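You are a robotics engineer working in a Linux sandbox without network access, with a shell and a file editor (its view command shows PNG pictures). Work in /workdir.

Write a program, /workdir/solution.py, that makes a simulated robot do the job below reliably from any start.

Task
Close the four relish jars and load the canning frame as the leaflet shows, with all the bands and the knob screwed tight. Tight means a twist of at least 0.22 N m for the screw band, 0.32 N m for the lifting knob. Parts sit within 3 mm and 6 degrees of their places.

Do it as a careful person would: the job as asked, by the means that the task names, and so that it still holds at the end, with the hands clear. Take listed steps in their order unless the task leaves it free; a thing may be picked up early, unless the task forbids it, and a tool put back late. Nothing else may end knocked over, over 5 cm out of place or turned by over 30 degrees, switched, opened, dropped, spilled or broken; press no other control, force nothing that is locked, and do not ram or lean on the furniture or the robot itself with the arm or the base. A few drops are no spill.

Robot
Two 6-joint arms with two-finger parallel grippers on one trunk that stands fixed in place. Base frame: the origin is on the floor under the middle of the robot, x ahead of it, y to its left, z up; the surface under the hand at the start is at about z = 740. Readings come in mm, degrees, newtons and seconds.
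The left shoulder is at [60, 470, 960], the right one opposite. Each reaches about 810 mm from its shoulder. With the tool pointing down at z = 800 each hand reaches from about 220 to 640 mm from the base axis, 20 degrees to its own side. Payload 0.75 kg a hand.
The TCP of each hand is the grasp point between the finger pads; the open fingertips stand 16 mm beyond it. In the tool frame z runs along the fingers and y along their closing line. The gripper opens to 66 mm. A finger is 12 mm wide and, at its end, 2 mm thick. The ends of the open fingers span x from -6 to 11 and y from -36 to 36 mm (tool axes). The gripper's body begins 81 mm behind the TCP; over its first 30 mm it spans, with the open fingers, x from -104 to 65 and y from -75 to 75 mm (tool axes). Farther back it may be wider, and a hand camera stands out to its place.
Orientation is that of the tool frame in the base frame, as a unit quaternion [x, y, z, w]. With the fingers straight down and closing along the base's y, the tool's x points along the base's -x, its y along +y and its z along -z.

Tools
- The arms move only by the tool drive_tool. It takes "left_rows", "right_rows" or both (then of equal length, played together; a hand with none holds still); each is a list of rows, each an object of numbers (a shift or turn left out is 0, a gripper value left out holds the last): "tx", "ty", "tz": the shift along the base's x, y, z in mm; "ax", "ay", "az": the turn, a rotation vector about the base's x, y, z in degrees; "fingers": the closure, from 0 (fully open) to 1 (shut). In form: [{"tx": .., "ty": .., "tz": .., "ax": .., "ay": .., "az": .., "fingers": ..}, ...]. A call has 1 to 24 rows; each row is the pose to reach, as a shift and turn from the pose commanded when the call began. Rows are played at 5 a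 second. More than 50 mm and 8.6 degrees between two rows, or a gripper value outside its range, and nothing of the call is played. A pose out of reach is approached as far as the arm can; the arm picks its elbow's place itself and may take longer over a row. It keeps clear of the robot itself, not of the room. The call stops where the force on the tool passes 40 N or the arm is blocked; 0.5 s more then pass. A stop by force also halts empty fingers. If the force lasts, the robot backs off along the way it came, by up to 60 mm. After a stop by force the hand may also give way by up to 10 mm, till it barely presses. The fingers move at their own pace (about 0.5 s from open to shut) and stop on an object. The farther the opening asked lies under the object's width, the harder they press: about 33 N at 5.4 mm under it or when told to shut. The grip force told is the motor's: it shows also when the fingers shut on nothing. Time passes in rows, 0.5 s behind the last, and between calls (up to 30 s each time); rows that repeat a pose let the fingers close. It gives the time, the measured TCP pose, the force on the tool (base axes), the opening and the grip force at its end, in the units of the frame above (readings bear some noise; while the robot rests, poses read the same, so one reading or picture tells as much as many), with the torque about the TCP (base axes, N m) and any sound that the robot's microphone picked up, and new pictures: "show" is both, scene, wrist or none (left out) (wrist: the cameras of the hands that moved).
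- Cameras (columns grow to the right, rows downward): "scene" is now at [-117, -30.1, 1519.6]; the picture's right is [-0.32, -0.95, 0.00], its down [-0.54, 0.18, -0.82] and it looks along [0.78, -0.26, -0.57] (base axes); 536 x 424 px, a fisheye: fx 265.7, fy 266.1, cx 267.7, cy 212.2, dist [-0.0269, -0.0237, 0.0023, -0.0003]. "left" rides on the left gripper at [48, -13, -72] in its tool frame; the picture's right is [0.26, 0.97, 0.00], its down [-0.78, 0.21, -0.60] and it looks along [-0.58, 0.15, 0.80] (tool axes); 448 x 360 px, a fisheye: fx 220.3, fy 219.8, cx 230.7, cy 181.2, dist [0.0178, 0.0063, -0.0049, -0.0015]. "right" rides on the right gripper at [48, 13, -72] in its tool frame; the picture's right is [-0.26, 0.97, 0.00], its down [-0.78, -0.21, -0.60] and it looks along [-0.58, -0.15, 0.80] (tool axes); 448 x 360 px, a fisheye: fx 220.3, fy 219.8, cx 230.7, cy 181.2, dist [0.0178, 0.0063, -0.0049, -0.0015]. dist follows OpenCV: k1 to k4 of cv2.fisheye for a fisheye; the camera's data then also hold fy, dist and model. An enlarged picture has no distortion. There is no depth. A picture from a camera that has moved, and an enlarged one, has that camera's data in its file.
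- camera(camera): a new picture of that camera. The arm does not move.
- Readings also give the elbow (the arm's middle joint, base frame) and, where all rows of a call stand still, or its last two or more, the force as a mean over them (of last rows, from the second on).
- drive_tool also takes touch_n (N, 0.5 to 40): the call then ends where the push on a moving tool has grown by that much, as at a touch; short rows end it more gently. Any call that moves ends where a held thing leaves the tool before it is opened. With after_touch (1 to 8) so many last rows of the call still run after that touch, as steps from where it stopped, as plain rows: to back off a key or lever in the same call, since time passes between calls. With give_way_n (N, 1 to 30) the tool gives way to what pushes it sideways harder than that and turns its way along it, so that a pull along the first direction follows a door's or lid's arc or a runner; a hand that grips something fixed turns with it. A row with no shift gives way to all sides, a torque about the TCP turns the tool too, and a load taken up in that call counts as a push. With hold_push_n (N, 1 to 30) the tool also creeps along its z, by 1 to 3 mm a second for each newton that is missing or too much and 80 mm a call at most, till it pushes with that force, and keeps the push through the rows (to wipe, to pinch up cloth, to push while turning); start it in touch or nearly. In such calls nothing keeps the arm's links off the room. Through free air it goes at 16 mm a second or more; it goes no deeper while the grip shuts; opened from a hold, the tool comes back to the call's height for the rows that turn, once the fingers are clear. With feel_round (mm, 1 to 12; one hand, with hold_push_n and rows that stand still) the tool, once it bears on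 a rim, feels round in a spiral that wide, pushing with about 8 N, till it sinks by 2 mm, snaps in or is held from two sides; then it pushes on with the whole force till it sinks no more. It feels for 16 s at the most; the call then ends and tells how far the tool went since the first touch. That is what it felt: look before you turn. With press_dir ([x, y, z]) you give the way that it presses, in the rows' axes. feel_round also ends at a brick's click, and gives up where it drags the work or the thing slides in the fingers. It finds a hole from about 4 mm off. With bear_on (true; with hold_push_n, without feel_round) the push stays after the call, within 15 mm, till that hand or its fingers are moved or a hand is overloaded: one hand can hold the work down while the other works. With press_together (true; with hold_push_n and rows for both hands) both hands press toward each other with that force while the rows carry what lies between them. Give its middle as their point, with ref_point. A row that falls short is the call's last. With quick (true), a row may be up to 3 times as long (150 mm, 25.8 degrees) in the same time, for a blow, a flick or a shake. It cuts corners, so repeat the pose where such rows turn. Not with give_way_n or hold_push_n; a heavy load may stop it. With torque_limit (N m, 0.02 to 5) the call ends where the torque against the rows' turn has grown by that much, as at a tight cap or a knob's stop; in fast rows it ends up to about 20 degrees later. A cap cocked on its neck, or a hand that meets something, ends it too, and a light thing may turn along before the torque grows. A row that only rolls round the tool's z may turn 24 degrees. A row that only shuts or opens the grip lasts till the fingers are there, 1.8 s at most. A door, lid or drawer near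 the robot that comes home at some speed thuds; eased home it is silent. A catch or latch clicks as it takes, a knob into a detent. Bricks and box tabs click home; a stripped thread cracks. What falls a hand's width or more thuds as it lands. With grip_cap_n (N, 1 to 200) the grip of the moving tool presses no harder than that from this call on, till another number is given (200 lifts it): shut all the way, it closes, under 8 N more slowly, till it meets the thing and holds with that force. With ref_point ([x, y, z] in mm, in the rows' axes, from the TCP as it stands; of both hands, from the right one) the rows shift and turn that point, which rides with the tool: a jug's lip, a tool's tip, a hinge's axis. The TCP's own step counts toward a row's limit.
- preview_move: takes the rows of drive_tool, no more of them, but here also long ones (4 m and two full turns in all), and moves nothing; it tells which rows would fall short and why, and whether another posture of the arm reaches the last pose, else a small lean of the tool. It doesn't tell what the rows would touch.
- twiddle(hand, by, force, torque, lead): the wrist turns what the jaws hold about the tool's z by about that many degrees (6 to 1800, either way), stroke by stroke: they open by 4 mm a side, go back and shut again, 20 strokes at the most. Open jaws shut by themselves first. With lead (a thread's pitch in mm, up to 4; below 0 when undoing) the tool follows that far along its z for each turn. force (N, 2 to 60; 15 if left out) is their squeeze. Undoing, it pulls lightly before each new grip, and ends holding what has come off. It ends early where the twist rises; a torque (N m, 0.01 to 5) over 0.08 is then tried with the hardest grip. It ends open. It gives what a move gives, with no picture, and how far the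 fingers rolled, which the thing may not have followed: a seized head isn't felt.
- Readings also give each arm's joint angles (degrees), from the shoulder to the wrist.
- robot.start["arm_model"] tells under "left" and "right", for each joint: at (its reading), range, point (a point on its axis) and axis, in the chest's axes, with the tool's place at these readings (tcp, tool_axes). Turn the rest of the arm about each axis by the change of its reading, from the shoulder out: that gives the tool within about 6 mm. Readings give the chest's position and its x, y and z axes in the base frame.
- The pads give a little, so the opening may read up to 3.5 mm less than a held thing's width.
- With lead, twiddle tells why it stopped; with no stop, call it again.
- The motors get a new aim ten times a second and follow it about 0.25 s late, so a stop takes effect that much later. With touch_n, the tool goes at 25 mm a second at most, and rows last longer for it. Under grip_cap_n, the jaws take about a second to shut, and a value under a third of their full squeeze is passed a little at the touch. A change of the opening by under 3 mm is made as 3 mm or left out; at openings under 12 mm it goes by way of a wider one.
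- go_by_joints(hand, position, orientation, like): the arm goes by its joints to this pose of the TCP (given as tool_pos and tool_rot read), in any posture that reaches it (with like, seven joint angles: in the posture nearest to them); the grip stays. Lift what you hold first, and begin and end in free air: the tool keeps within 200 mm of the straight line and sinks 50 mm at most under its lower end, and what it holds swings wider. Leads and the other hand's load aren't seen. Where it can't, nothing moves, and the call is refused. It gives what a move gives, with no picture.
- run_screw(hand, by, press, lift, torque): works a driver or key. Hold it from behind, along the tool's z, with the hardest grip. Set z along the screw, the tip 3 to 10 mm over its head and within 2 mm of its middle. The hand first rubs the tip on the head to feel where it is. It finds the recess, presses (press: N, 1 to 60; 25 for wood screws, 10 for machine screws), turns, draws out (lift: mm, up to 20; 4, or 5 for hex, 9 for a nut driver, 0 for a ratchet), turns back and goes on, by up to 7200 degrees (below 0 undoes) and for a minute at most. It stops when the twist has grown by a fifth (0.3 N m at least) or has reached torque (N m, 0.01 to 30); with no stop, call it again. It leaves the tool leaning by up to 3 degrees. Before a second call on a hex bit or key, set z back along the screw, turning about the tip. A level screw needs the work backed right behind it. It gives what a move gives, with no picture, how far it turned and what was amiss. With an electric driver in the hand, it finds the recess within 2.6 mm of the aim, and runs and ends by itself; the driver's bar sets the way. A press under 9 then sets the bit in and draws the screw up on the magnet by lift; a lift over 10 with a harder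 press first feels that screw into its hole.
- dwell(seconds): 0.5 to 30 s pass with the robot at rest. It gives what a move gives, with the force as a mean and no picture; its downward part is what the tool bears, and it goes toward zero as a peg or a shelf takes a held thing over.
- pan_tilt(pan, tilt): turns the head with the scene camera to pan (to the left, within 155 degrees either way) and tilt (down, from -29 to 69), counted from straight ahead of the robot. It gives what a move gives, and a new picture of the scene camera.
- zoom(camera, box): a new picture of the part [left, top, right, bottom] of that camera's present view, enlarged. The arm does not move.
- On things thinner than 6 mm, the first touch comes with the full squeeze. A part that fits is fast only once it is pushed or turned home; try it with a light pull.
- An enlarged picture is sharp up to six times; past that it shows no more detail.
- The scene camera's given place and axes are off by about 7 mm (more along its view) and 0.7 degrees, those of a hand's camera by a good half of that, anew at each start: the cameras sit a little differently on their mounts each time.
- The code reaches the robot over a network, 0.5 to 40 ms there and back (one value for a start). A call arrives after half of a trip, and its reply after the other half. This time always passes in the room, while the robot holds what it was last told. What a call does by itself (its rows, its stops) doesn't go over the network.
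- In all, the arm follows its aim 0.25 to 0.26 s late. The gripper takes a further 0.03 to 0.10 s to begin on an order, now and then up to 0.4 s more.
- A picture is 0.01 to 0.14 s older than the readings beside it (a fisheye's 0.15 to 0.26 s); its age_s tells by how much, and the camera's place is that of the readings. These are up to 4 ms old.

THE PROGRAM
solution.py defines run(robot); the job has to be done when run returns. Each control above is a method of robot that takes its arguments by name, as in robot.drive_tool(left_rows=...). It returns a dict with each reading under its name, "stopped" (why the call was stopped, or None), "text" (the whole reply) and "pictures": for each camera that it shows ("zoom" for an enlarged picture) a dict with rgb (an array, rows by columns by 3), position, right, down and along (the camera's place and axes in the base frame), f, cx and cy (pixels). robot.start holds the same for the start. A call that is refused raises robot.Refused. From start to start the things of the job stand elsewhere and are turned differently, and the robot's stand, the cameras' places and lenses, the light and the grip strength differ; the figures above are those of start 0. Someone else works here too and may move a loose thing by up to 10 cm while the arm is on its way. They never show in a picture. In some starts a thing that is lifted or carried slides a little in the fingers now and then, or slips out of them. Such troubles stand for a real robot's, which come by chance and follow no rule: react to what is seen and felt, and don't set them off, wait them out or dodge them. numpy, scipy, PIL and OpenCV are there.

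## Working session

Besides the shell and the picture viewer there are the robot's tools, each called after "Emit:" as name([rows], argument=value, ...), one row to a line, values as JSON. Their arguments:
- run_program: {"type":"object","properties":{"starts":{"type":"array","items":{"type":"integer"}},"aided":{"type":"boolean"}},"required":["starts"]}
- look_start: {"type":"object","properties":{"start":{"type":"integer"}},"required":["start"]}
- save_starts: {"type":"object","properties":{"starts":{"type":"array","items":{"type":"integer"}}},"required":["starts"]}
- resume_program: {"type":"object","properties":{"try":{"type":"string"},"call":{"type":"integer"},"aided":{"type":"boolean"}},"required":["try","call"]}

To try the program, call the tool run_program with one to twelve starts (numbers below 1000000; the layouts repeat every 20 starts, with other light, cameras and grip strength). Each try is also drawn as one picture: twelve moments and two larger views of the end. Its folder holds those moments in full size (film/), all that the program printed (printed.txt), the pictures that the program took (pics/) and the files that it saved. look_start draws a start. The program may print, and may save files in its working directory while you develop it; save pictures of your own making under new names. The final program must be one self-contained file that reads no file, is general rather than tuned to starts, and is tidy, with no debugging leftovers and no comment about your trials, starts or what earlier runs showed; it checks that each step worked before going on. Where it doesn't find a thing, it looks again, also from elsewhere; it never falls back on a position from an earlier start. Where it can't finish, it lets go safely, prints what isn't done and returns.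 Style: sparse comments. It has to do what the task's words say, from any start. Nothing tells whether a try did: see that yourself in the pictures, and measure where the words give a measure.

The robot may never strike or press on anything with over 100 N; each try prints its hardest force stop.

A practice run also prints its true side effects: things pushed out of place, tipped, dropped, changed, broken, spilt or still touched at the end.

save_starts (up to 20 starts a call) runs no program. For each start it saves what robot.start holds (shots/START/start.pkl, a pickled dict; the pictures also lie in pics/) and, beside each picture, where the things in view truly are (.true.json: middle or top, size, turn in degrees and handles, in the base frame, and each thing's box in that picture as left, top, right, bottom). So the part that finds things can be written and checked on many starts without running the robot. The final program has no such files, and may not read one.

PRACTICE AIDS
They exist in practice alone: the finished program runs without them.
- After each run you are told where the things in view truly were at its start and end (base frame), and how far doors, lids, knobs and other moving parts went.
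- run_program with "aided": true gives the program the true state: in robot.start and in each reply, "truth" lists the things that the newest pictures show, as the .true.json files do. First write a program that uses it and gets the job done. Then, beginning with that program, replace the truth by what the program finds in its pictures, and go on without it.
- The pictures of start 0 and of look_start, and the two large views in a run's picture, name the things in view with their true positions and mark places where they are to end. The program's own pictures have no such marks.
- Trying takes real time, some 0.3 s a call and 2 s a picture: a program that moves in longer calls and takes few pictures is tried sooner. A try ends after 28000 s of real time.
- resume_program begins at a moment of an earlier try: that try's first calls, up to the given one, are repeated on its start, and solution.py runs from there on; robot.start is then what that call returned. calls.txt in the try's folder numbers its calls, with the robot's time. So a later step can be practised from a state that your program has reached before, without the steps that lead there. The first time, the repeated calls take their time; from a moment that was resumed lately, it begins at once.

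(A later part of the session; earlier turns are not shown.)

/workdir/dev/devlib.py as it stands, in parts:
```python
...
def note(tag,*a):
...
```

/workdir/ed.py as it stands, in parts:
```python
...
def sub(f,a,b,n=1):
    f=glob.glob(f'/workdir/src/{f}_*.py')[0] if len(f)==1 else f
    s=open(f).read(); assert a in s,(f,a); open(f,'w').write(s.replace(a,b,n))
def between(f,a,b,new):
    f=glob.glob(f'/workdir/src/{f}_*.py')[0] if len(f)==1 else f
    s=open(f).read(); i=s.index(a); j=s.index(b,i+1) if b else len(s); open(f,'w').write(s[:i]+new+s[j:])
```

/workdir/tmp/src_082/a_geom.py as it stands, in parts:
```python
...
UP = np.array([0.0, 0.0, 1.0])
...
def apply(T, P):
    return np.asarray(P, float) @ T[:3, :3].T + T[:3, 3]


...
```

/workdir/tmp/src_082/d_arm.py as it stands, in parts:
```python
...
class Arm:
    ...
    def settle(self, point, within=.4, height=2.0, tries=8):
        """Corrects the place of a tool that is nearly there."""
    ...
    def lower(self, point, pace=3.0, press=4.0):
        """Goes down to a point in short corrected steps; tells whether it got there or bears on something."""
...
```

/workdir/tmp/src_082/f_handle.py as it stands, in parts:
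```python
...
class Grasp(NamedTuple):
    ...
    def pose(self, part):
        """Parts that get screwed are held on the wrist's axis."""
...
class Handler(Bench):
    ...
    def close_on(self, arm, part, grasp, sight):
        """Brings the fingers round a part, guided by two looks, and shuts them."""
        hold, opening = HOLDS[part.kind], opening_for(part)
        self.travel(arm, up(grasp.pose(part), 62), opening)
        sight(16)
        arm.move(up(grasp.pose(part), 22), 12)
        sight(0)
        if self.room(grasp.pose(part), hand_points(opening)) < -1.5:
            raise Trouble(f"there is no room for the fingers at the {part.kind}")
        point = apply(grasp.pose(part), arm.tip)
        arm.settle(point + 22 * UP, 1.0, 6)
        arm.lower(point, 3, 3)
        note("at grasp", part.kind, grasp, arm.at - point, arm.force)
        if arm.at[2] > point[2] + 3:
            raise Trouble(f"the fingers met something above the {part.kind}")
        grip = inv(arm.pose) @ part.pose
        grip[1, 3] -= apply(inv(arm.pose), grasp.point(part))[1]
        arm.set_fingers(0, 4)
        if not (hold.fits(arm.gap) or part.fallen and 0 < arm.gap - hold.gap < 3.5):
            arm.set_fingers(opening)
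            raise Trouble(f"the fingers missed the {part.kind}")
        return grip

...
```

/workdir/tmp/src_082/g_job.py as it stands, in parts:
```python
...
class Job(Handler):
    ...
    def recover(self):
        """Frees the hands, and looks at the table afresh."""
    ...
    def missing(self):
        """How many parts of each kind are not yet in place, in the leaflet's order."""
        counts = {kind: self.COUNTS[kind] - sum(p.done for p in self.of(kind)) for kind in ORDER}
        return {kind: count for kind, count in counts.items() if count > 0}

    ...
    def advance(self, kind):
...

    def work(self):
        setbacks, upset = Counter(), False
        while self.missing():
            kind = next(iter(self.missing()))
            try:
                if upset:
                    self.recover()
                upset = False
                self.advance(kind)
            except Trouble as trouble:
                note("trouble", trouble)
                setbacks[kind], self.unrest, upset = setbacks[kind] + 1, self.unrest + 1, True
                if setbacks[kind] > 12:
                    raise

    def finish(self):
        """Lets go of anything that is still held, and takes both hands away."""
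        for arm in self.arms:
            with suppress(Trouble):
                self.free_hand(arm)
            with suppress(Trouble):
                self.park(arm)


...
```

```bash
cd /workdir && cp -r src tmp/src_082b && cat > tmp/ed83.py <<'EOF'
from ed import *
# 1 consecutive setbacks
between('g','    def work(self):','    def finish(self):','''    def work(self):
        upset = False
        while self.missing():
            kind = next(iter(self.missing()))
            try:
                if upset:
                    self.recover()
                upset = False
                self.advance(kind)
            except Trouble as trouble:
                note("trouble", trouble)
                print(f"Setback: {trouble}.")
                self.unrest, upset = self.unrest + 1, True
                if self.unrest > 14:
                    raise

''')
# 2 deeper at rings
sub('f','''        point = apply(grasp.pose(part), arm.tip)
        arm.settle(point + 22 * UP, 1.0, 6)
        arm.lower(point, 3, 3)
''','''        point = apply(grasp.pose(part), arm.tip)
        arm.settle(point + 22 * UP, 1.0, 6)
        arm.lower(point - min(self.unrest, 2) * (part.kind == "ring") * UP, 3, 3)
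''')
EOF
PYTHONPATH=. python tmp/ed83.py; cat ed.py; grep -n "Counter" src/*.py; cat src/d_arm.py
```

```text
import glob
def sub(f,a,b,n=1):
    f=glob.glob(f'/workdir/src/{f}_*.py')[0] if len(f)==1 else f
    s=open(f).read(); assert a in s,(f,a); open(f,'w').write(s.replace(a,b,n))
def between(f,a,b,new):
    f=glob.glob(f'/workdir/src/{f}_*.py')[0] if len(f)==1 else f
    s=open(f).read(); i=s.index(a); j=s.index(b,i+1) if b else len(s); open(f,'w').write(s[:i]+new+s[j:])
src/a_geom.py:1:from collections import Counter


# ---------------------------------------------------------------- the arms

class Trouble(Exception):
    """A step did not come out as it should."""


class Arm:
    """One arm: its true kinematics, and moves that allow for sag and friction in the joints."""
    JOINTS = [0, 1, 3, 4, 5, 6]
    FRICTION = np.array([.14, 1.15, .35, .15, .2, .2])
    STIFFNESS = np.array([40, 55, 55, 6, 12, 6])
    FINGERTIPS = frame((0, 0, 16))
    FINGER = np.array([(-2.8, -.7, 16.8), (9.3, -.7, 16.8), (9.3, 1.2, 16.8), (-2.8, 1.2, 16.8),
                       (-28, 2, -55), (29, 2, -45), (26, 24, -45), (-28, 26, -55)])

    def __init__(self, robot, side):
        self.robot, self.side = robot, side
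        self.sign = 1 if side == "left" else -1
        model, chest = robot.start["arm_model"][side], np.array(robot.start["chest position"])
        self.q_model = np.array(model["at"])[self.JOINTS]
        self.pivots = np.array(model["point"])[self.JOINTS] + chest
        self.axes = unit(np.array(model["axis"])[self.JOINTS])
        self.tool = frame(model["tcp"] + chest, Rotation.from_matrix(np.array(model["tool_axes"]).T).as_matrix())
        self.shoulder = chest + (60, 470 * self.sign, 0)
        self.errors = np.zeros(15)
        self.read(robot.start)
        self.command, self.sense = self.reading, np.zeros(6)
        self.lens = View(robot.start["pictures"][side])
        self.mount = inv(self.reading) @ self.lens.pose
        self.grey, self.held, self.grip, self.parked = None, None, None, False
        self.expected, self.spread = np.zeros(15), np.r_[[2.5] * 6, 3, 3, 2, 4, 4, 4, .45, .45, .45]

    def chain(self, q):
        """The tool's pose at these joint angles, and its change per degree of each."""
        T, axes, points = np.eye(4), [], []
        for turn, axis, point in zip(q - self.q_model, self.axes, self.pivots):
            turn = rot(axis * turn)
            axes.append(T[:3, :3] @ axis), points.append(apply(T, point))
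            T = T @ frame(point - turn @ point, turn)
        T = T @ self.tool
        return T, np.c_[np.radians(np.cross(axes, T[:3, 3] - points)), axes].T

    def solve(self, T, q):
        for _ in range(40):
            now, slope = self.chain(q)
            miss = offset(T, now)
            if np.abs(miss).max() < 2e-3:
                return q
            step = np.linalg.solve(slope.T @ slope + 1e-4 * np.eye(6), slope.T @ miss)
            q = q + step * min(1, 12 / np.abs(step).max())
        raise Trouble("a pose is out of reach")

    def read(self, reply):
        value = lambda name: reply[f"{self.side}_{name}"]
        self.reading = frame(value("tool_pos"), Rotation.from_quat(value("tool_rot")).as_matrix())
        self.q = self.solve(self.reading, np.array(value("joint angles"))[self.JOINTS])
        self.gap, self.squeeze = value("finger_gap"), value("finger_force")
        self.force, self.moment = np.array(value("wrist_force")), np.array(value("moment"))
        self.pose = self.true_pose(self.q, self.errors)

    def true_pose(self, q, errors):
        return frame(errors[6:9]) @ self.chain(q + errors[:6])[0]

    def camera(self, q, mount, errors):
        slip = nudged(self.FINGERTIPS, errors[9:]) @ inv(self.FINGERTIPS)
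        return self.true_pose(q, errors) @ slip @ mount

    def picture(self, point=None, radius=0.0):
        """The hand camera's whole view, or an enlargement of what lies round a point."""
        if point is None:
            picture = self.robot.camera(camera=self.side)["pictures"][self.side]
        else:
            self.lens.pose = self.camera(self.q, self.mount, self.errors)
            picture = self.robot.zoom(camera=self.side, box=self.lens.box(point, radius))["pictures"]["zoom"]
        view = View(picture, self.grey)
        view.owner, view.q, view.mount = self, self.q, inv(self.reading) @ view.pose
        view.pose = self.camera(view.q, view.mount, self.errors)
        return view

    def hide_fingers(self, view, gap):
        hand = self.true_pose(view.q, self.errors)
        for side in (1, -1):
            view.hide(apply(hand, (self.FINGER + (0, gap / 2, 0)) * (1, side, 1)))
        return view

    def find_fingers(self, views):
        """Learns how the camera sits on the hand from where the open fingers show."""
        for view in views:
            view.rgb = view.rgb.mean(2, keepdims=True).repeat(3, 2) / np.float32(np.percentile(view.rgb, 75))
            view.pose = inv(self.FINGERTIPS) @ view.mount
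        fingers = Part("fingers", np.eye(4), finger_shape(66))
        for half, step, width in ((15, 1.5, 5), (3, .75, 2.5)):
            shifts = np.vstack([square_grid(half, step) + z * UP for z in np.arange(-half, half + .1, step)])
            scores = sum(Outline(view, fingers).scores(shifts, width) for view in views)
            fingers.pose = frame(fingers.at + shifts[scores.argmax()])
        outlines, _ = fit(views, {fingers: (np.eye(4), (5, 5, 5, .05, .05, .05))}, spans=(5, 4, 3, 3, 2, 2))
        note("fingers", -fingers.at, [round(o.support(), 2) for o in outlines])
        if outlines and max(o.support() for o in outlines) > .45:
            self.errors[9:12] = self.expected[9:12] = -fingers.at
            self.spread[9:12] = .4, .4, .5

    def joints_for(self, T, near):
        return self.solve(frame(-self.errors[6:9]) @ T, near + self.errors[:6]) - self.errors[:6]

    @property
    def tip(self):
        """The point that fine moves steer: the underside of what is held, or else between the fingertips."""
        return apply(self.grip, (0, 0, 29 * (self.held.kind == "plate"))) if self.held else self.FINGERTIPS[:3, 3]

    @property
    def at(self):
        return apply(self.pose, self.tip)

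    def points(self, opening=None):
        hand = hand_points(round(self.gap if opening is None else opening))
        return np.vstack([hand, apply(self.grip, BULKS[self.held.kind].points)]) if self.held else hand

    @property
    def q_command(self):
        return self.solve(self.command, self.q)

    def sag(self, T):
        return np.array([0, .0028 * norm((T[:3, 3] - self.shoulder)[:2]), .4, 0, 0, 0])

    def call(self, name, **arguments):
        try:
            reply = getattr(self.robot, name)(**arguments)
        except self.robot.Refused as refusal:
            raise Trouble(str(refusal))
        self.read(reply)
        return reply

    def jump(self, T):
        """Goes by the joints through free air; this also tells the commanded pose exactly."""
        self.call("go_by_joints", hand=self.side, position=T[:3, 3].tolist(),
                  orientation=Rotation.from_matrix(T[:3, :3]).as_quat().tolist())
        self.command, self.sense = T, np.zeros(6)

    def drive(self, commands, fingers=None, **options):
        """Plays commanded poses, one a row."""
        poses = []
        for T in commands:
            last = poses[-1] if poses else self.command
            rolls_only = norm((inv(last) @ T - np.eye(4))[:3, 2:]) < 1e-4
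            poses += line(last, T, 48, 23.5 if rolls_only else 8.4)
        for first in range(0, len(poses), 24):
            rows = [dict(zip(("tx", "ty", "tz", "ax", "ay", "az"), offset(T, self.command).tolist()))
                    for T in poses[first:first + 24]]
            if fingers is not None:
                rows[0]["fingers"] = float(fingers)
            reply = self.call("drive_tool", **{f"{self.side}_rows": rows}, **options)
            if reply["stopped"] or "out of reach" in reply["text"]:
                self.command, self.sense = self.reading, np.zeros(6)
                raise Trouble(reply["stopped"] or "a pose is out of reach")
            self.command = poses[first:first + 24][-1]
        return reply

    def follow(self, path, rest=1, **options):
        """Leads the true tool along these poses, each joint being pulled just past its friction."""
        q, commands = self.q, []
        for T in path:
            q, before = self.joints_for(T, q), q
            self.sense = np.where(np.abs(q - before) > .02, np.sign(q - before), self.sense)
            commands.append(self.chain(q - self.sag(T) + self.FRICTION * self.sense)[0])
        return self.drive(commands + commands[-1:] * rest, **options)

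    def angles(self, T):
        """The elbow-up posture for a pose: bearing, upper arm, elbow and the three wrist angles; and the stretch."""
        wrist = apply(T, (0, 0, -200)) - self.shoulder
        stretch, rise = norm(wrist), np.arctan2(norm(wrist[:2]), wrist[2])
        upper, fore = (np.arccos(np.clip((stretch ** 2 + a * a - b * b) / (2 * stretch * a), -1, 1))
                       for a, b in ((305.8, 300), (300, 305.8)))
        M = pointing(bearing(wrist), 180 - np.degrees(rise + fore)).T @ T[:3, :3]
        swing = np.arctan2(M[1, 2], M[0, 2])
        spin = np.arctan2(M[2, 1], -M[2, 0])
        bent = np.degrees([rise - upper, upper + fore, swing, np.arccos(np.clip(M[2, 2], -1, 1)), spin])
        return np.r_[bearing(wrist), bent], stretch

    def strain(self, T, slack=0):
        """How awkward a pose is; infinite where the arm can't work, or with slack, can't pass."""
        (_, _, _, swing, pitch, spin), stretch = self.angles(T)
        pitch, spin = pitch - self.errors[4], spin + self.sign * self.errors[5]
        if not (230 < stretch < 584 + 11 * slack and abs(swing) < 75 + 35 * slack and 14 - 6 * slack < pitch < 115
                and abs(spin) < 164 + 8 * slack):
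            return np.inf
        return (swing / 55) ** 2 + (spin / 150) ** 2 + max(0, 30 - pitch) ** 2 / 150 + max(0, stretch - 560) ** 2 / 400

    def drawn_in(self, T):
        """The pose, moved toward the shoulder as far as is needed to reach it."""
        wrist = apply(T, (0, 0, -200)) - self.shoulder
        excess = norm(wrist[:2]) - np.sqrt(max(590 ** 2 - wrist[2] ** 2, 1))
        return frame(-max(0, excess) * unit(wrist * (1, 1, 0))) @ T

    def path(self, start, end, pace):
        """A straight line on which a level load stays level; it turns the way round that the wrist allows."""
        turn = frame(R=end[:3, :3] @ start[:3, :3].T)
        tilt = rotvec(rot((0, 0, -yaw_of(turn))) @ turn[:3, :3])
        shift, paths = end[:3, 3] - start[:3, 3], []
        for yaw in yaw_of(turn), yaw_of(turn) - np.copysign(360, yaw_of(turn)):
            n = int(max(1, np.ceil(norm(shift) / pace), np.ceil(np.hypot(yaw, norm(tilt)) / 7.5)))
            turned = lambda t: rot((0, 0, t * yaw)) @ rot(t * tilt) @ start[:3, :3]
            paths.append([self.drawn_in(frame(start[:3, 3] + t * shift, turned(t))) for t in np.arange(1, n + 1) / n])
            if n < 3 or self.passes(paths[-1]):
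                return paths[-1]
        return paths[0]

    def passes(self, path):
        """Whether each pose is within reach, and the wrist need not roll through its stop between two."""
        if any(self.strain(T, 1) == np.inf for T in path):
            return False
        return len(path) < 2 or np.abs(np.diff([self.angles(T)[0][5] for T in path])).max() < 200

    def move(self, T, pace=25.0, **options):
        return self.follow(self.path(self.pose, T, pace), **options)

    def nudge(self, step, rows=1, **options):
        """Turns the joints by this much; those that are not to turn are eased so that they do not creep."""
        sense = np.sign(step) * (np.abs(step) > .02)
        q = self.q_command + .8 * self.FRICTION * (sense - self.sense)
        self.sense = sense
        return self.drive([self.chain(q + step * k / rows)[0] for k in range(1, rows + 1)], **options)

    def steps_for(self, down, aside):
        """The joint turns for a small move: the whole arm for its height, waist and wrist for its place."""
        slope = self.chain(self.q)[1]
        step = np.linalg.solve(slope.T @ slope + 1e-3 * np.eye(6), slope.T @ [0, 0, -down, 0, 0, 0])
        step[[0, 4]] += np.linalg.solve(slope[:2, [0, 4]], aside[:2])
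        return step

    def settle(self, point, within=.4, height=2.0, tries=8):
        """Corrects the place of a tool that is nearly there."""
        for _ in range(tries):
            miss = point - self.at
            if norm(miss[:2]) < within and abs(miss[2]) < height:
                break
            self.nudge(self.steps_for(-.7 * miss[2] * (abs(miss[2]) > height), .8 * miss))
        return norm((point - self.at)[:2])

    def lower(self, point, pace=3.0, press=4.0):
        """Goes down to a point in short corrected steps; tells whether it got there or bears on something."""
        behind = 0.0
        while self.at[2] > point[2] + .4:
            before, miss = self.at[2], point - self.at
            down = min(max(pace, -miss[2] / 2.5), -miss[2])
            self.nudge(self.steps_for(down, .7 * miss), rows=1 + int(down / 5))
            sunk = before - self.at[2]
            behind = max(0.0, behind + down - 1.5 * sunk)
            if behind > press and self.force[2] > 4.5 or behind > 18:
                return False
        return True

    def load(self, force, gain=.8, roll=0.0, level=0.0):
        """Comes nearer to feeling this force, by giving each joint its share of what is lacking.

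        With level, the hand also gives way to tipping moments, so that both fingertips bear alike."""
        lack = self.force - force
        lack *= gain * min(1, 14 / max(norm(lack), 1))
        tipping = (self.moment * 1e3 - np.cross(self.at - self.pose[:3, 3], self.force)) * (1, 1, 0)
        step = self.chain(self.q)[1].T @ np.r_[lack * (.6, .6, 1), level * np.radians(tipping)] / self.STIFFNESS
        self.drive([self.chain(self.q_command + step)[0] @ frame(R=rot((0, 0, roll)))])

    @property
    def twist(self):
        """The torque against a clockwise turn."""
        return float(-self.moment @ self.reading[:3, 2])

    def bear(self, newtons, tries=8):
        """Presses straight down with this force."""
        for _ in range(tries):
            if abs(self.force[2] - newtons) < 2.5 and norm(self.force[:2]) < 5:
                break
            self.load(newtons * UP)

    def held_down(self):
        """Whether what the fingers hold withstands a light pull."""
        start = self.at[2]
        for _ in range(5):
            self.load(-10 * UP)
            note("pull", self.at[2] - start, self.force)
            if self.at[2] > start + 4.5:
                return False
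        return True

    def wiggle(self, radius):
        self.drive([frame(radius * heading(a)) @ self.command for a in range(0, 720, 45)] + [self.command])

    def set_fingers(self, opening, rows=3, **options):
        self.nudge(np.zeros(6), rows, fingers=np.clip(1 - opening / 66, 0, 1), **options)

    def relax(self):
        """Takes all load off the joints where they stand, and the wrist off its stop."""
        q = self.q - self.sag(self.pose)
        self.jump(self.chain(np.r_[q[:5], np.clip(q[5], -166, 166)])[0])
```

```bash
cd /workdir && cat src/a_geom.py src/c_vision.py
```

```text
from collections import Counter
from contextlib import suppress
from copy import copy
from functools import lru_cache
from itertools import islice
from typing import NamedTuple

import cv2
import numpy as np
from numpy.linalg import inv
from scipy.optimize import least_squares
from scipy.sparse import csr_matrix
from scipy.sparse.csgraph import dijkstra
from scipy.spatial import KDTree
from scipy.spatial.transform import Rotation

TABLE = 740.0
UP = np.array([0.0, 0.0, 1.0])


# ---------------------------------------------------------------- geometry

def rot(vector):
    return cv2.Rodrigues(np.radians(np.array(vector, float)))[0]


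def rotvec(R):
    return np.degrees(Rotation.from_matrix(R).as_rotvec())


def frame(p=(0, 0, 0), R=None):
    T = np.eye(4)
    T[:3, 3] = p
    if R is not None:
        T[:3, :3] = R
    return T


def standing(x, y, z=TABLE, yaw=0.0):
    return frame((x, y, z), rot((0, 0, yaw)))


def up(T, height):
    return frame(T[:3, 3] + height * UP, T[:3, :3])


def apply(T, P):
    return np.asarray(P, float) @ T[:3, :3].T + T[:3, 3]


def placed(poses, P):
    """Each point in each pose."""
    return np.moveaxis(poses[:, :3, :3] @ P.T + poses[:, :3, 3:], 2, 0)


def unit(v):
    return v / np.maximum(np.linalg.norm(v, axis=-1, keepdims=True), 1e-9)


def norm(v):
    return float(np.linalg.norm(v))


def nudged(T, step):
    """The frame shifted (mm) and turned about its origin (degrees), in outer axes."""
    return frame(T[:3, 3] + step[:3], rot(step[3:]) @ T[:3, :3])


def offset(T, origin):
    return np.r_[T[:3, 3] - origin[:3, 3], rotvec(T[:3, :3] @ origin[:3, :3].T)]


def yaw_of(T):
    return float(np.degrees(np.arctan2(T[1, 0] - T[0, 1], T[0, 0] + T[1, 1])))


def upright(T, z):
    return standing(T[0, 3], T[1, 3], z, yaw_of(T))


def tilt_of(T):
    return float(np.degrees(np.arccos(np.clip(T[2, 2], -1, 1))))


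def wrap(angle, period=360.0):
    return (angle + period / 2) % period - period / 2


def bearing(v):
    return float(np.degrees(np.arctan2(v[1], v[0])))


def heading(angle):
    return np.array([np.cos(np.radians(angle)), np.sin(np.radians(angle)), 0.0])


def line(start, end, shift, turn):
    """Poses from just after start up to end, in steps no longer than these."""
    way = offset(end, start)
    n = int(max(1, np.ceil(norm(way[:3]) / shift), np.ceil(norm(way[3:]) / turn)))
    return [nudged(start, way * k / n) for k in range(1, n + 1)]


def mileage(points):
    return np.r_[0, np.cumsum(np.linalg.norm(np.diff(points, axis=0), axis=1))]


def roundabout(points):
    """How much longer a line of points is than a straight one."""
    return mileage(points)[-1] - norm(points[-1] - points[0])


def resampled(points, n):
    """So many points at even steps along a line of points, from just after its start."""
    covered = mileage(points)
    return np.transpose([np.interp(np.arange(1, n + 1) / n * covered[-1], covered, c) for c in points.T])


def pointing(facing, lean=0.0, roll=0.0):
    """The tool's axes: fingers down, leaning toward that bearing, and rolled about themselves."""
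    return rot((0, 0, facing)) @ rot((0, 180 - lean, 0)) @ rot((0, 0, roll))


def camera_pose(picture):
    axes = np.array([picture["right"], picture["down"], picture["along"]]).T
    return frame(picture["position"], Rotation.from_matrix(axes).as_matrix())

# ---------------------------------------------------------------- fitting shapes to pictures

class Part:
    def __init__(self, kind, pose, shape=None):
        self.kind, self.pose = kind, pose
        self.shape, self.bulk = shape or SHAPES[kind], BULKS.get(kind)
        self.level, self.on, self.done, self.fallen = TABLE, None, False, False

    @property
    def at(self):
        return self.pose[:3, 3]

    @property
    def middle(self):
        return apply(self.pose, (0, 0, self.shape.height / 2))

    @property
    def aslant(self):
        """Whether it may lie other than upright on its level."""
        return self.fallen or self.kind == "ring" and not self.on

    @property
    def bearers(self):
        """The part itself and all that it rests on."""
        return [self] + (self.on.bearers if self.on else [])


class View:
    """A picture, scaled so that the table is neutral grey, and the camera's pose."""

    def __init__(self, picture, grey=None):
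        self.rgb = cv2.GaussianBlur(picture["rgb"].astype(np.float32), (0, 0), .7)
        if grey is not None:
            self.rgb /= np.float32(grey)
        self.size = np.array(self.rgb.shape[1::-1])
        self.focal = np.array([picture["f"], picture.get("fy", picture["f"])])
        self.centre = np.array([picture["cx"], picture["cy"]])
        self.dist = picture.get("dist")
        self.pose = camera_pose(picture)
        blank = np.pad(picture["rgb"].max(2) <= 6, 1, constant_values=True).astype(np.uint8)
        patches = cv2.connectedComponents(blank)[1]
        self.clear = cv2.erode(np.uint8(patches != patches[0, 0]), np.ones((5, 5), np.uint8))[1:-1, 1:-1].copy()

    @property
    def eye(self):
        return self.pose[:3, 3]

    def pixels(self, P):
        P = (P - self.eye) @ self.pose[:3, :3]
        if self.dist is None:
            scale = 1 / np.maximum(P[..., 2], 1e-3)
        else:
            r = np.maximum(np.hypot(P[..., 0], P[..., 1]), 1e-6)
            t = np.minimum(np.arctan2(r, P[..., 2]), 1.5)
            scale = t * np.polyval(np.r_[self.dist[::-1], 1], t * t) / r
        return P[..., :2] * scale[..., None] * self.focal + self.centre

    def box(self, point, radius):
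        half = int(np.clip(radius / norm(point - self.eye) * self.focal[0], 30, 150))
        middle = np.clip(self.pixels(np.array(point, float)), half, self.size - half).astype(int)
        return [*(middle - half).tolist(), *(middle + half).tolist()]

    def sample(self, uv, image=None):
        uv = np.clip(uv, -9, 9999).astype(np.float32)
        return cv2.remap(self.rgb if image is None else image, uv[..., 0], uv[..., 1], cv2.INTER_LINEAR)

    def faces(self, part):
        r, h = part.shape.radius * .7, part.shape.height
        P = apply(part.pose, [(0, 0, 0), (0, 0, h), (r, 0, h), (-r, 0, h), (0, r, h), (0, -r, h)])
        return bool(self.shows(self.pixels(P)[None]).any())

    def hide(self, corners):
        """Leaves out what lies behind the hull of these points."""
        t = np.linspace(0, 1, 7)[:, None, None, None]
        uv = self.pixels((corners[:, None] * t + corners * (1 - t)).reshape(-1, 3))
        cv2.fillConvexPoly(self.clear, cv2.convexHull(np.clip(uv, -3000, 3000).astype(np.int32)), 0)

    def shows(self, uv):
        return self.sample(uv.reshape(-1, uv.shape[-2], 2), self.clear).reshape(uv.shape[:-1]) > 0


def first_hits(eye, P, parts):
    """Material, owner and depth beyond P of what the rays from the eye through P meet."""
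    rays = unit(P - eye)
    material, owner, depth = np.zeros(len(P), int), np.full(len(P), -1), np.full(len(P), 1e3)
    for k, part in enumerate(parts):
        shape = part.shape
        to_middle = part.middle - P
        reach, abreast = np.hypot(shape.radius, shape.height / 2), np.sum(to_middle * rays, 1)
        near = np.flatnonzero((np.linalg.norm(np.cross(to_middle, rays), axis=1) < reach) & (abreast < reach + 90))
        if not len(near):
            continue
        depths = np.c_[abreast[near, None] + np.arange(-reach, reach, 1.4), np.tile(np.arange(-10, 10, .5), (len(near), 1))]
        start, way = apply(inv(part.pose), P[near]), rays[near] @ part.pose[:3, :3]
        met = shape.material(start[:, None] + way[:, None] * depths[..., None])
        depths[(met == 0) | (depths < -np.linalg.norm(P[near] - eye, axis=1)[:, None])] = 1e3
        first = np.arange(len(near)), depths.argmin(1)
        nearer = depths[first] < depth[near]
        i = near[nearer]
        material[i], owner[i], depth[i] = met[first][nearer], k, depths[first][nearer]
    return material, owner, depth


class Outline:
    """The edge points of a part that a view should show, and the colour step at each."""

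    def __init__(self, view, part, others=(), every=1):
        self.view, self.part = view, part
        parts = [part] + [p for p in others if p is not part]
        local, along = part.shape.edges(apply(inv(part.pose), view.eye))
        shown = np.flatnonzero(view.shows(view.pixels(apply(part.pose, local))[None])[0])[::every]
        local, along = local[shown], along[shown]
        P = apply(part.pose, local)
        side = unit(np.cross(P - view.eye, along @ part.pose[:3, :3].T))
        (m0, o0, d0), (m1, o1, d1) = (first_hits(view.eye, P + s * .4 * side, parts) for s in (1, -1))
        keep = (np.where(d0 < d1, o0, o1) == 0) & (np.minimum(d0, d1) < 4) & (np.maximum(d0, d1) > -1) & (m0 != m1)
        step = (COLOURS[m0] - COLOURS[m1])[keep]
        hue = step - step.mean(1, keepdims=True)
        tinted = np.linalg.norm(hue, axis=1) > .25
        step[tinted] = hue[tinted] + .15 * (step - hue)[tinted]
        self.cue = unit(step)
        self.either_way = np.isin(np.maximum(m0, m1)[keep], (METAL, FLANK, GLASS, MIRROR))
        self.cue[self.either_way] = 3 ** -.5
        self.local, self.along, self.side = local[keep], along[keep], side[keep] @ part.pose[:3, :3]

    def __len__(self):
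        return len(self.local)

    def project(self):
        pose, view = self.part.pose, self.view
        P = apply(pose, self.local)
        uv = view.pixels(P)
        slope = np.stack([view.pixels(P + .1 * e) - uv for e in np.eye(3)], 2) * 10
        tangent = unit(np.einsum("nij,nj->ni", slope, self.along @ pose[:3, :3].T))
        normal = tangent[:, ::-1] * (1, -1)
        gain = np.einsum("ni,nij->nj", normal, slope)
        sign = np.sign(np.sum(gain * (self.side @ pose[:3, :3].T), 1))[:, None]
        return P, uv, normal * sign, gain * sign

    def strength(self, ahead, behind):
        rise = np.sum((ahead - behind) * self.cue[:, None], 2) / ((ahead + behind).mean(2) / 2 + .25)
        return np.where(self.either_way[:, None], np.abs(rise), rise)

    def measure(self, span):
        """For each point, how many pixels off its edge lies, and how distinct it is."""
        P, uv, normal, gain = self.project()
        steps = np.arange(-span - 2, span + 3.)
        spots = uv[:, None] + normal[:, None] * steps[:, None]
        colours, shown = self.view.sample(spots), self.view.shows(spots)
        rise = np.sum((colours[:, 2:] - colours[:, :-2]) * self.cue[:, None], 2)
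        rise /= colours.mean((1, 2))[:, None] + .25
        rise = np.where(self.either_way[:, None], np.abs(rise), rise) * shown[:, 1:-1]
        peak = (rise[:, 1:-1] >= rise[:, :-2]) & (rise[:, 1:-1] > rise[:, 2:])
        best = (rise[:, 1:-1] * peak * np.exp(-.5 * (steps[2:-2] / span) ** 2)).argmax(1)
        n = np.arange(len(P))
        a, b, c = (rise[n, best + k] for k in range(3))
        off = steps[best + 2] + np.clip(.5 * (c - a) / np.maximum(2 * b - a - c, 1e-6), -.5, .5)
        return P, gain, off, np.clip(b * peak[n, best] / .08 - .25, 0, 1)

    def support(self):
        """The share of the points that lie on an edge of the right kind."""
        if len(self) < 8:
            return 0.0
        _, _, off, clarity = self.measure(4)
        return float(np.mean(clarity * (np.abs(off) < 1.5)))

    def scores(self, shifts, width):
        """Edge evidence for the part moved by each of the shifts."""
        P, _, normal, _ = self.project()
        uv = self.view.pixels(P[:, None] + shifts)
        image = cv2.GaussianBlur(self.view.rgb, (0, 0), .6 * width)
        ahead, behind = (self.view.sample(uv + s * width * normal[:, None], image) for s in (1, -1))
        return np.mean(np.tanh(self.strength(ahead, behind) / .25) * self.view.shows(uv), 0)

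    def votes(self, poses, width):
        """Edge evidence, summed over the points, for the part in each of some poses near its own."""
        view = self.view
        image = cv2.GaussianBlur(view.rgb, (0, 0), .6 * width * view.focal[0] / norm(self.part.at - view.eye))
        a, b = (view.pixels(placed(poses, self.local + s * width * self.side)) for s in (1, -1))
        strength = self.strength(view.sample(a, image), view.sample(b, image))
        return np.sum(np.tanh(strength / .25) * view.shows(a) * view.shows(b), 0)


def square_grid(half, step):
    ticks = np.arange(-half, half + step / 2, step)
    x, y = np.meshgrid(ticks, ticks)
    return np.c_[x.ravel(), y.ravel(), np.zeros(x.size)]


def seek(views, parts, others, half):
    """The level shift, up to half either way, that lays the parts best on the pictures."""
    outlines = [o for o in (Outline(v, p, others) for v in views for p in parts if v.faces(p)) if len(o) > 8]
    if not outlines:
        return np.zeros(3)
    step = max(1.0, half / 14)
    shifts = square_grid(half, step)
    width = max(1.5, step * views[0].focal[0] / norm(parts[0].at - views[0].eye))
    scores = np.average([o.scores(shifts, width) for o in outlines], 0, [len(o) for o in outlines])
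    return shifts[np.argmax(scores - .07 * np.linalg.norm(shifts, axis=1) / half)]


CLOSING_IN = 10, 8, 6, 4, 3, 3, 2, 2


def fit(views, loose, others=(), spans=(8, 6, 4, 3, 2, 2)):
    """Moves parts and views till the parts' edges lie on the pictures' edges.

    loose maps each to its prior: a pose and the spread of its six coordinates. A part takes along what it bears.
    Returns the outlines and the covariance that is left."""
    column = {thing: slice(6 * k, 6 * k + 6) for k, thing in enumerate(loose)}
    stiffness = np.concatenate([1 / np.square(np.array(spread, float)) for _, spread in loose.values()])
    priors = {thing: pose for thing, (pose, _) in loose.items()}
    parts = [p for p in loose if isinstance(p, Part)]
    scene = parts + [p for p in others if p not in loose]
    outlines, hessian = [], np.diag(stiffness)
    for turn, span in enumerate(spans):
        if turn in (0, len(spans) // 2):
            outlines = [Outline(v, p, scene) for v in views for p in parts if v.faces(p)]
            outlines = [o for o in outlines if len(o) > 5]
        if not outlines:
            break
        rows, offs, weights = [], [], []
        for o in outlines:
            P, gain, off, clarity = o.measure(span)
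            row = np.zeros((len(P), len(stiffness)))
            for part in (p for p in o.part.bearers if p in loose):
                row[:, column[part]] = np.c_[gain, np.radians(np.cross(P - part.at, gain))]
            if o.view in column:
                row[:, column[o.view]] = -np.c_[gain, np.radians(np.cross(P - o.view.eye, gain))]
            rows.append(row), offs.append(off), weights.append(clarity)
        A, off, clarity = np.vstack(rows), np.concatenate(offs), np.concatenate(weights)
        strayed = np.concatenate([offset(thing.pose, priors[thing]) for thing in loose])
        step = np.zeros(len(stiffness))
        for scale in np.array([.8, .5, .35, .3]) * span:
            w = clarity / (1 + ((off - A @ step) / scale) ** 2) ** 2 / max(1.0, span / 3) ** 2
            hessian = A.T @ (A * w[:, None]) + np.diag(stiffness)
            step = np.linalg.solve(hessian, A.T @ (w * off) - stiffness * strayed)
        for thing in loose:
            motion = nudged(thing.pose, step[column[thing]]) @ inv(thing.pose)
            thing.pose = motion @ thing.pose
            for rider in (p for p in parts if thing in p.bearers[1:]):
                rider.pose, priors[rider] = motion @ rider.pose, motion @ priors[rider]
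    return outlines, inv(hessian)


def agreement(outlines, parts):
    """The share of the parts' edge points that the pictures bear out."""
    own = [o for o in outlines if o.part in parts]
    return sum(o.support() * len(o) for o in own) / max(sum(len(o) for o in own), 25)


def resting(part, aside, rise):
    """The prior of a part whose place is known to within so much."""
    if part.aslant:
        return part.pose, (aside, aside, 3, 10, 10, 5)
    return upright(part.pose, part.level), (aside, aside, rise, rise / 4, rise / 4, 5)


def likely_places(views, kind, area):
    """Poses within an area at which the pictures most resemble a part, best first."""
    radius = SHAPES[kind].radius
    step, half = (2.0, 60) if radius < 50 else (4.0, 112)
    yaws = np.arange(-45, 45, 6) if kind in SQUARE else [0]
    shifts, found = square_grid(half, step), []
    for middle in lattice(*(np.c_[area + [[half], [-half]], [TABLE + 5 * (kind == "ring")] * 2]), 2 * half):
        view = min(views, key=lambda v: norm(v.pixels(middle) / v.size - .5))
        width = max(1.5, .8 * step * view.focal[0] / norm(middle - view.eye))
        for yaw in yaws:
            outline = Outline(view, Part(kind, standing(*middle, yaw)), every=4 if kind in SQUARE else 2)
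            if len(outline) > 15:
                scores = outline.scores(shifts, width).astype(np.float32)
                peaks = scores == cv2.dilate(scores.reshape(int(len(shifts) ** .5), -1), np.ones((7, 7))).ravel()
                found += [(scores[k], (*(middle + shifts[k]), yaw)) for k in np.argsort(-scores * peaks)[:8]]
    return (standing(*place) for _, place in sorted(found, reverse=True))


def relief(parts, middle, half):
    """A function that gives the height of what lies on the table at points round a middle."""
    spots = square_grid(half, 3) + (*middle[:2], TABLE + 50)
    tops = np.maximum(TABLE, TABLE + 50 - first_hits(middle + 1e5 * UP, spots, parts)[2])
    tops = cv2.erode(tops.reshape(int(len(spots) ** .5), -1), np.ones((4, 4)))
    return lambda P: tops[tuple(np.clip((P[..., k] - spots[0, k]) / 3, 0, len(tops) - 1).astype(int) for k in (1, 0))]


def scatter(part, n, spread):
    """So many poses round that of a part, shifted and turned about its middle by up to the spread."""
    steps, poses = np.random.default_rng(n).uniform(-1, 1, (n, 6)) * spread, np.tile(np.eye(4), (n, 1, 1))
    tilts, yaws = (Rotation.from_rotvec(np.radians(steps[:, 3:] * axes)) for axes in ((1, 1, 0), UP))
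    poses[:, :3, :3] = (tilts * yaws).as_matrix() @ part.pose[:3, :3]
    poses[:, :3, 3] = part.middle + steps[:, :3] - poses[:, :3, 2] * part.shape.height / 2
    return poses


def ranked(views, part, poses, width, others=()):
    """The twenty of these poses of a part that the views support best, each with its score."""
    every = max(1, len(part.shape.edges(UP)[0]) // 180)
    outlines = [o for o in (Outline(view, part, others, every) for view in views) if len(o) > 5]
    scores = sum((o.votes(poses, width) for o in outlines), np.zeros(len(poses))) / max(sum(map(len, outlines)), 90)
    return [(scores[k], poses[k]) for k in np.argsort(-scores)[:20]]


def any_posture(views, kind, middle, others):
    """The best match for a part that rests anyhow on the others near a point, and how well its edges agree."""
    ground, flat, found = relief(others, middle, 240), kind in SQUARE, []
    tilts = [(0, 1), (45, 6), (90, 9), (135, 6), (180, 1)][:1 if flat else 5 if kind in TUMBLING else 3]
    turns = [rot(tilt * heading(360 * k / n)) for tilt, n in tilts for k in range(n)]
    for spot in square_grid(73, 73) + (*middle[:2], TABLE + 35):
        for R in turns:
            part = Part(kind, frame(spot - R[:, 2] * SHAPES[kind].height / 2, R))
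            poses = scatter(part, 12000 if flat else 700, (37, 37, 0, 28, 28, 45 if flat else 22))
            P = placed(poses, part.bulk.points[::len(part.bulk.points) // 40])
            poses[:, 2, 3] += np.max(ground(P) - P[..., 2], 0)
            found += ranked(views, part, poses, 4)[:20 if flat else 2]
    for keep, reach, width in (60, 8, 3), (20, 5, 2), (6, 3, 1.5):
        rough, found = sorted(found, key=lambda f: -f[0]), []
        for _, pose in rough:
            part = Part(kind, pose)
            new = all(norm(part.middle - p.middle) > 18 for p in others if p.kind == kind)
            if new and len(found) < keep and all(np.abs(offset(pose, f[1])[:5]).max() > reach for f in found):
                poses = scatter(part, 800, reach * np.repeat([1, .8 if flat else 1.6], 3))
                found.append(ranked(views, part, poses, width, others)[0])
    parts = [Part(kind, pose) for _, pose in found]
    if kind in TUMBLING:
        parts += [Part(kind, p.pose @ frame(2 * TUMBLING[kind] * UP, rot((180, 0, 0)))) for p in parts[:2]]
    best = -1.0, 0.0, None
    for part in parts:
        loose = {copy(view): (view.pose, (.7, .7, .3, .05, .05, .05)) for view in views}
        outlines, _ = fit(list(loose), {**loose, part: (part.pose, (5, 5, 5, 6, 6, 6))}, others, CLOSING_IN)
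        share = agreement(outlines, [part]) * min(1, sum(map(len, outlines)) / 120)
        P = apply(part.pose, part.bulk.points)
        merit = share - .01 * min(10, abs(np.min(P[:, 2] - ground(P))))
        if merit > best[0] and all(norm(part.middle - p.middle) > 18 for p in others if p.kind == kind):
            best = merit, share, part
    return best[1:]
```

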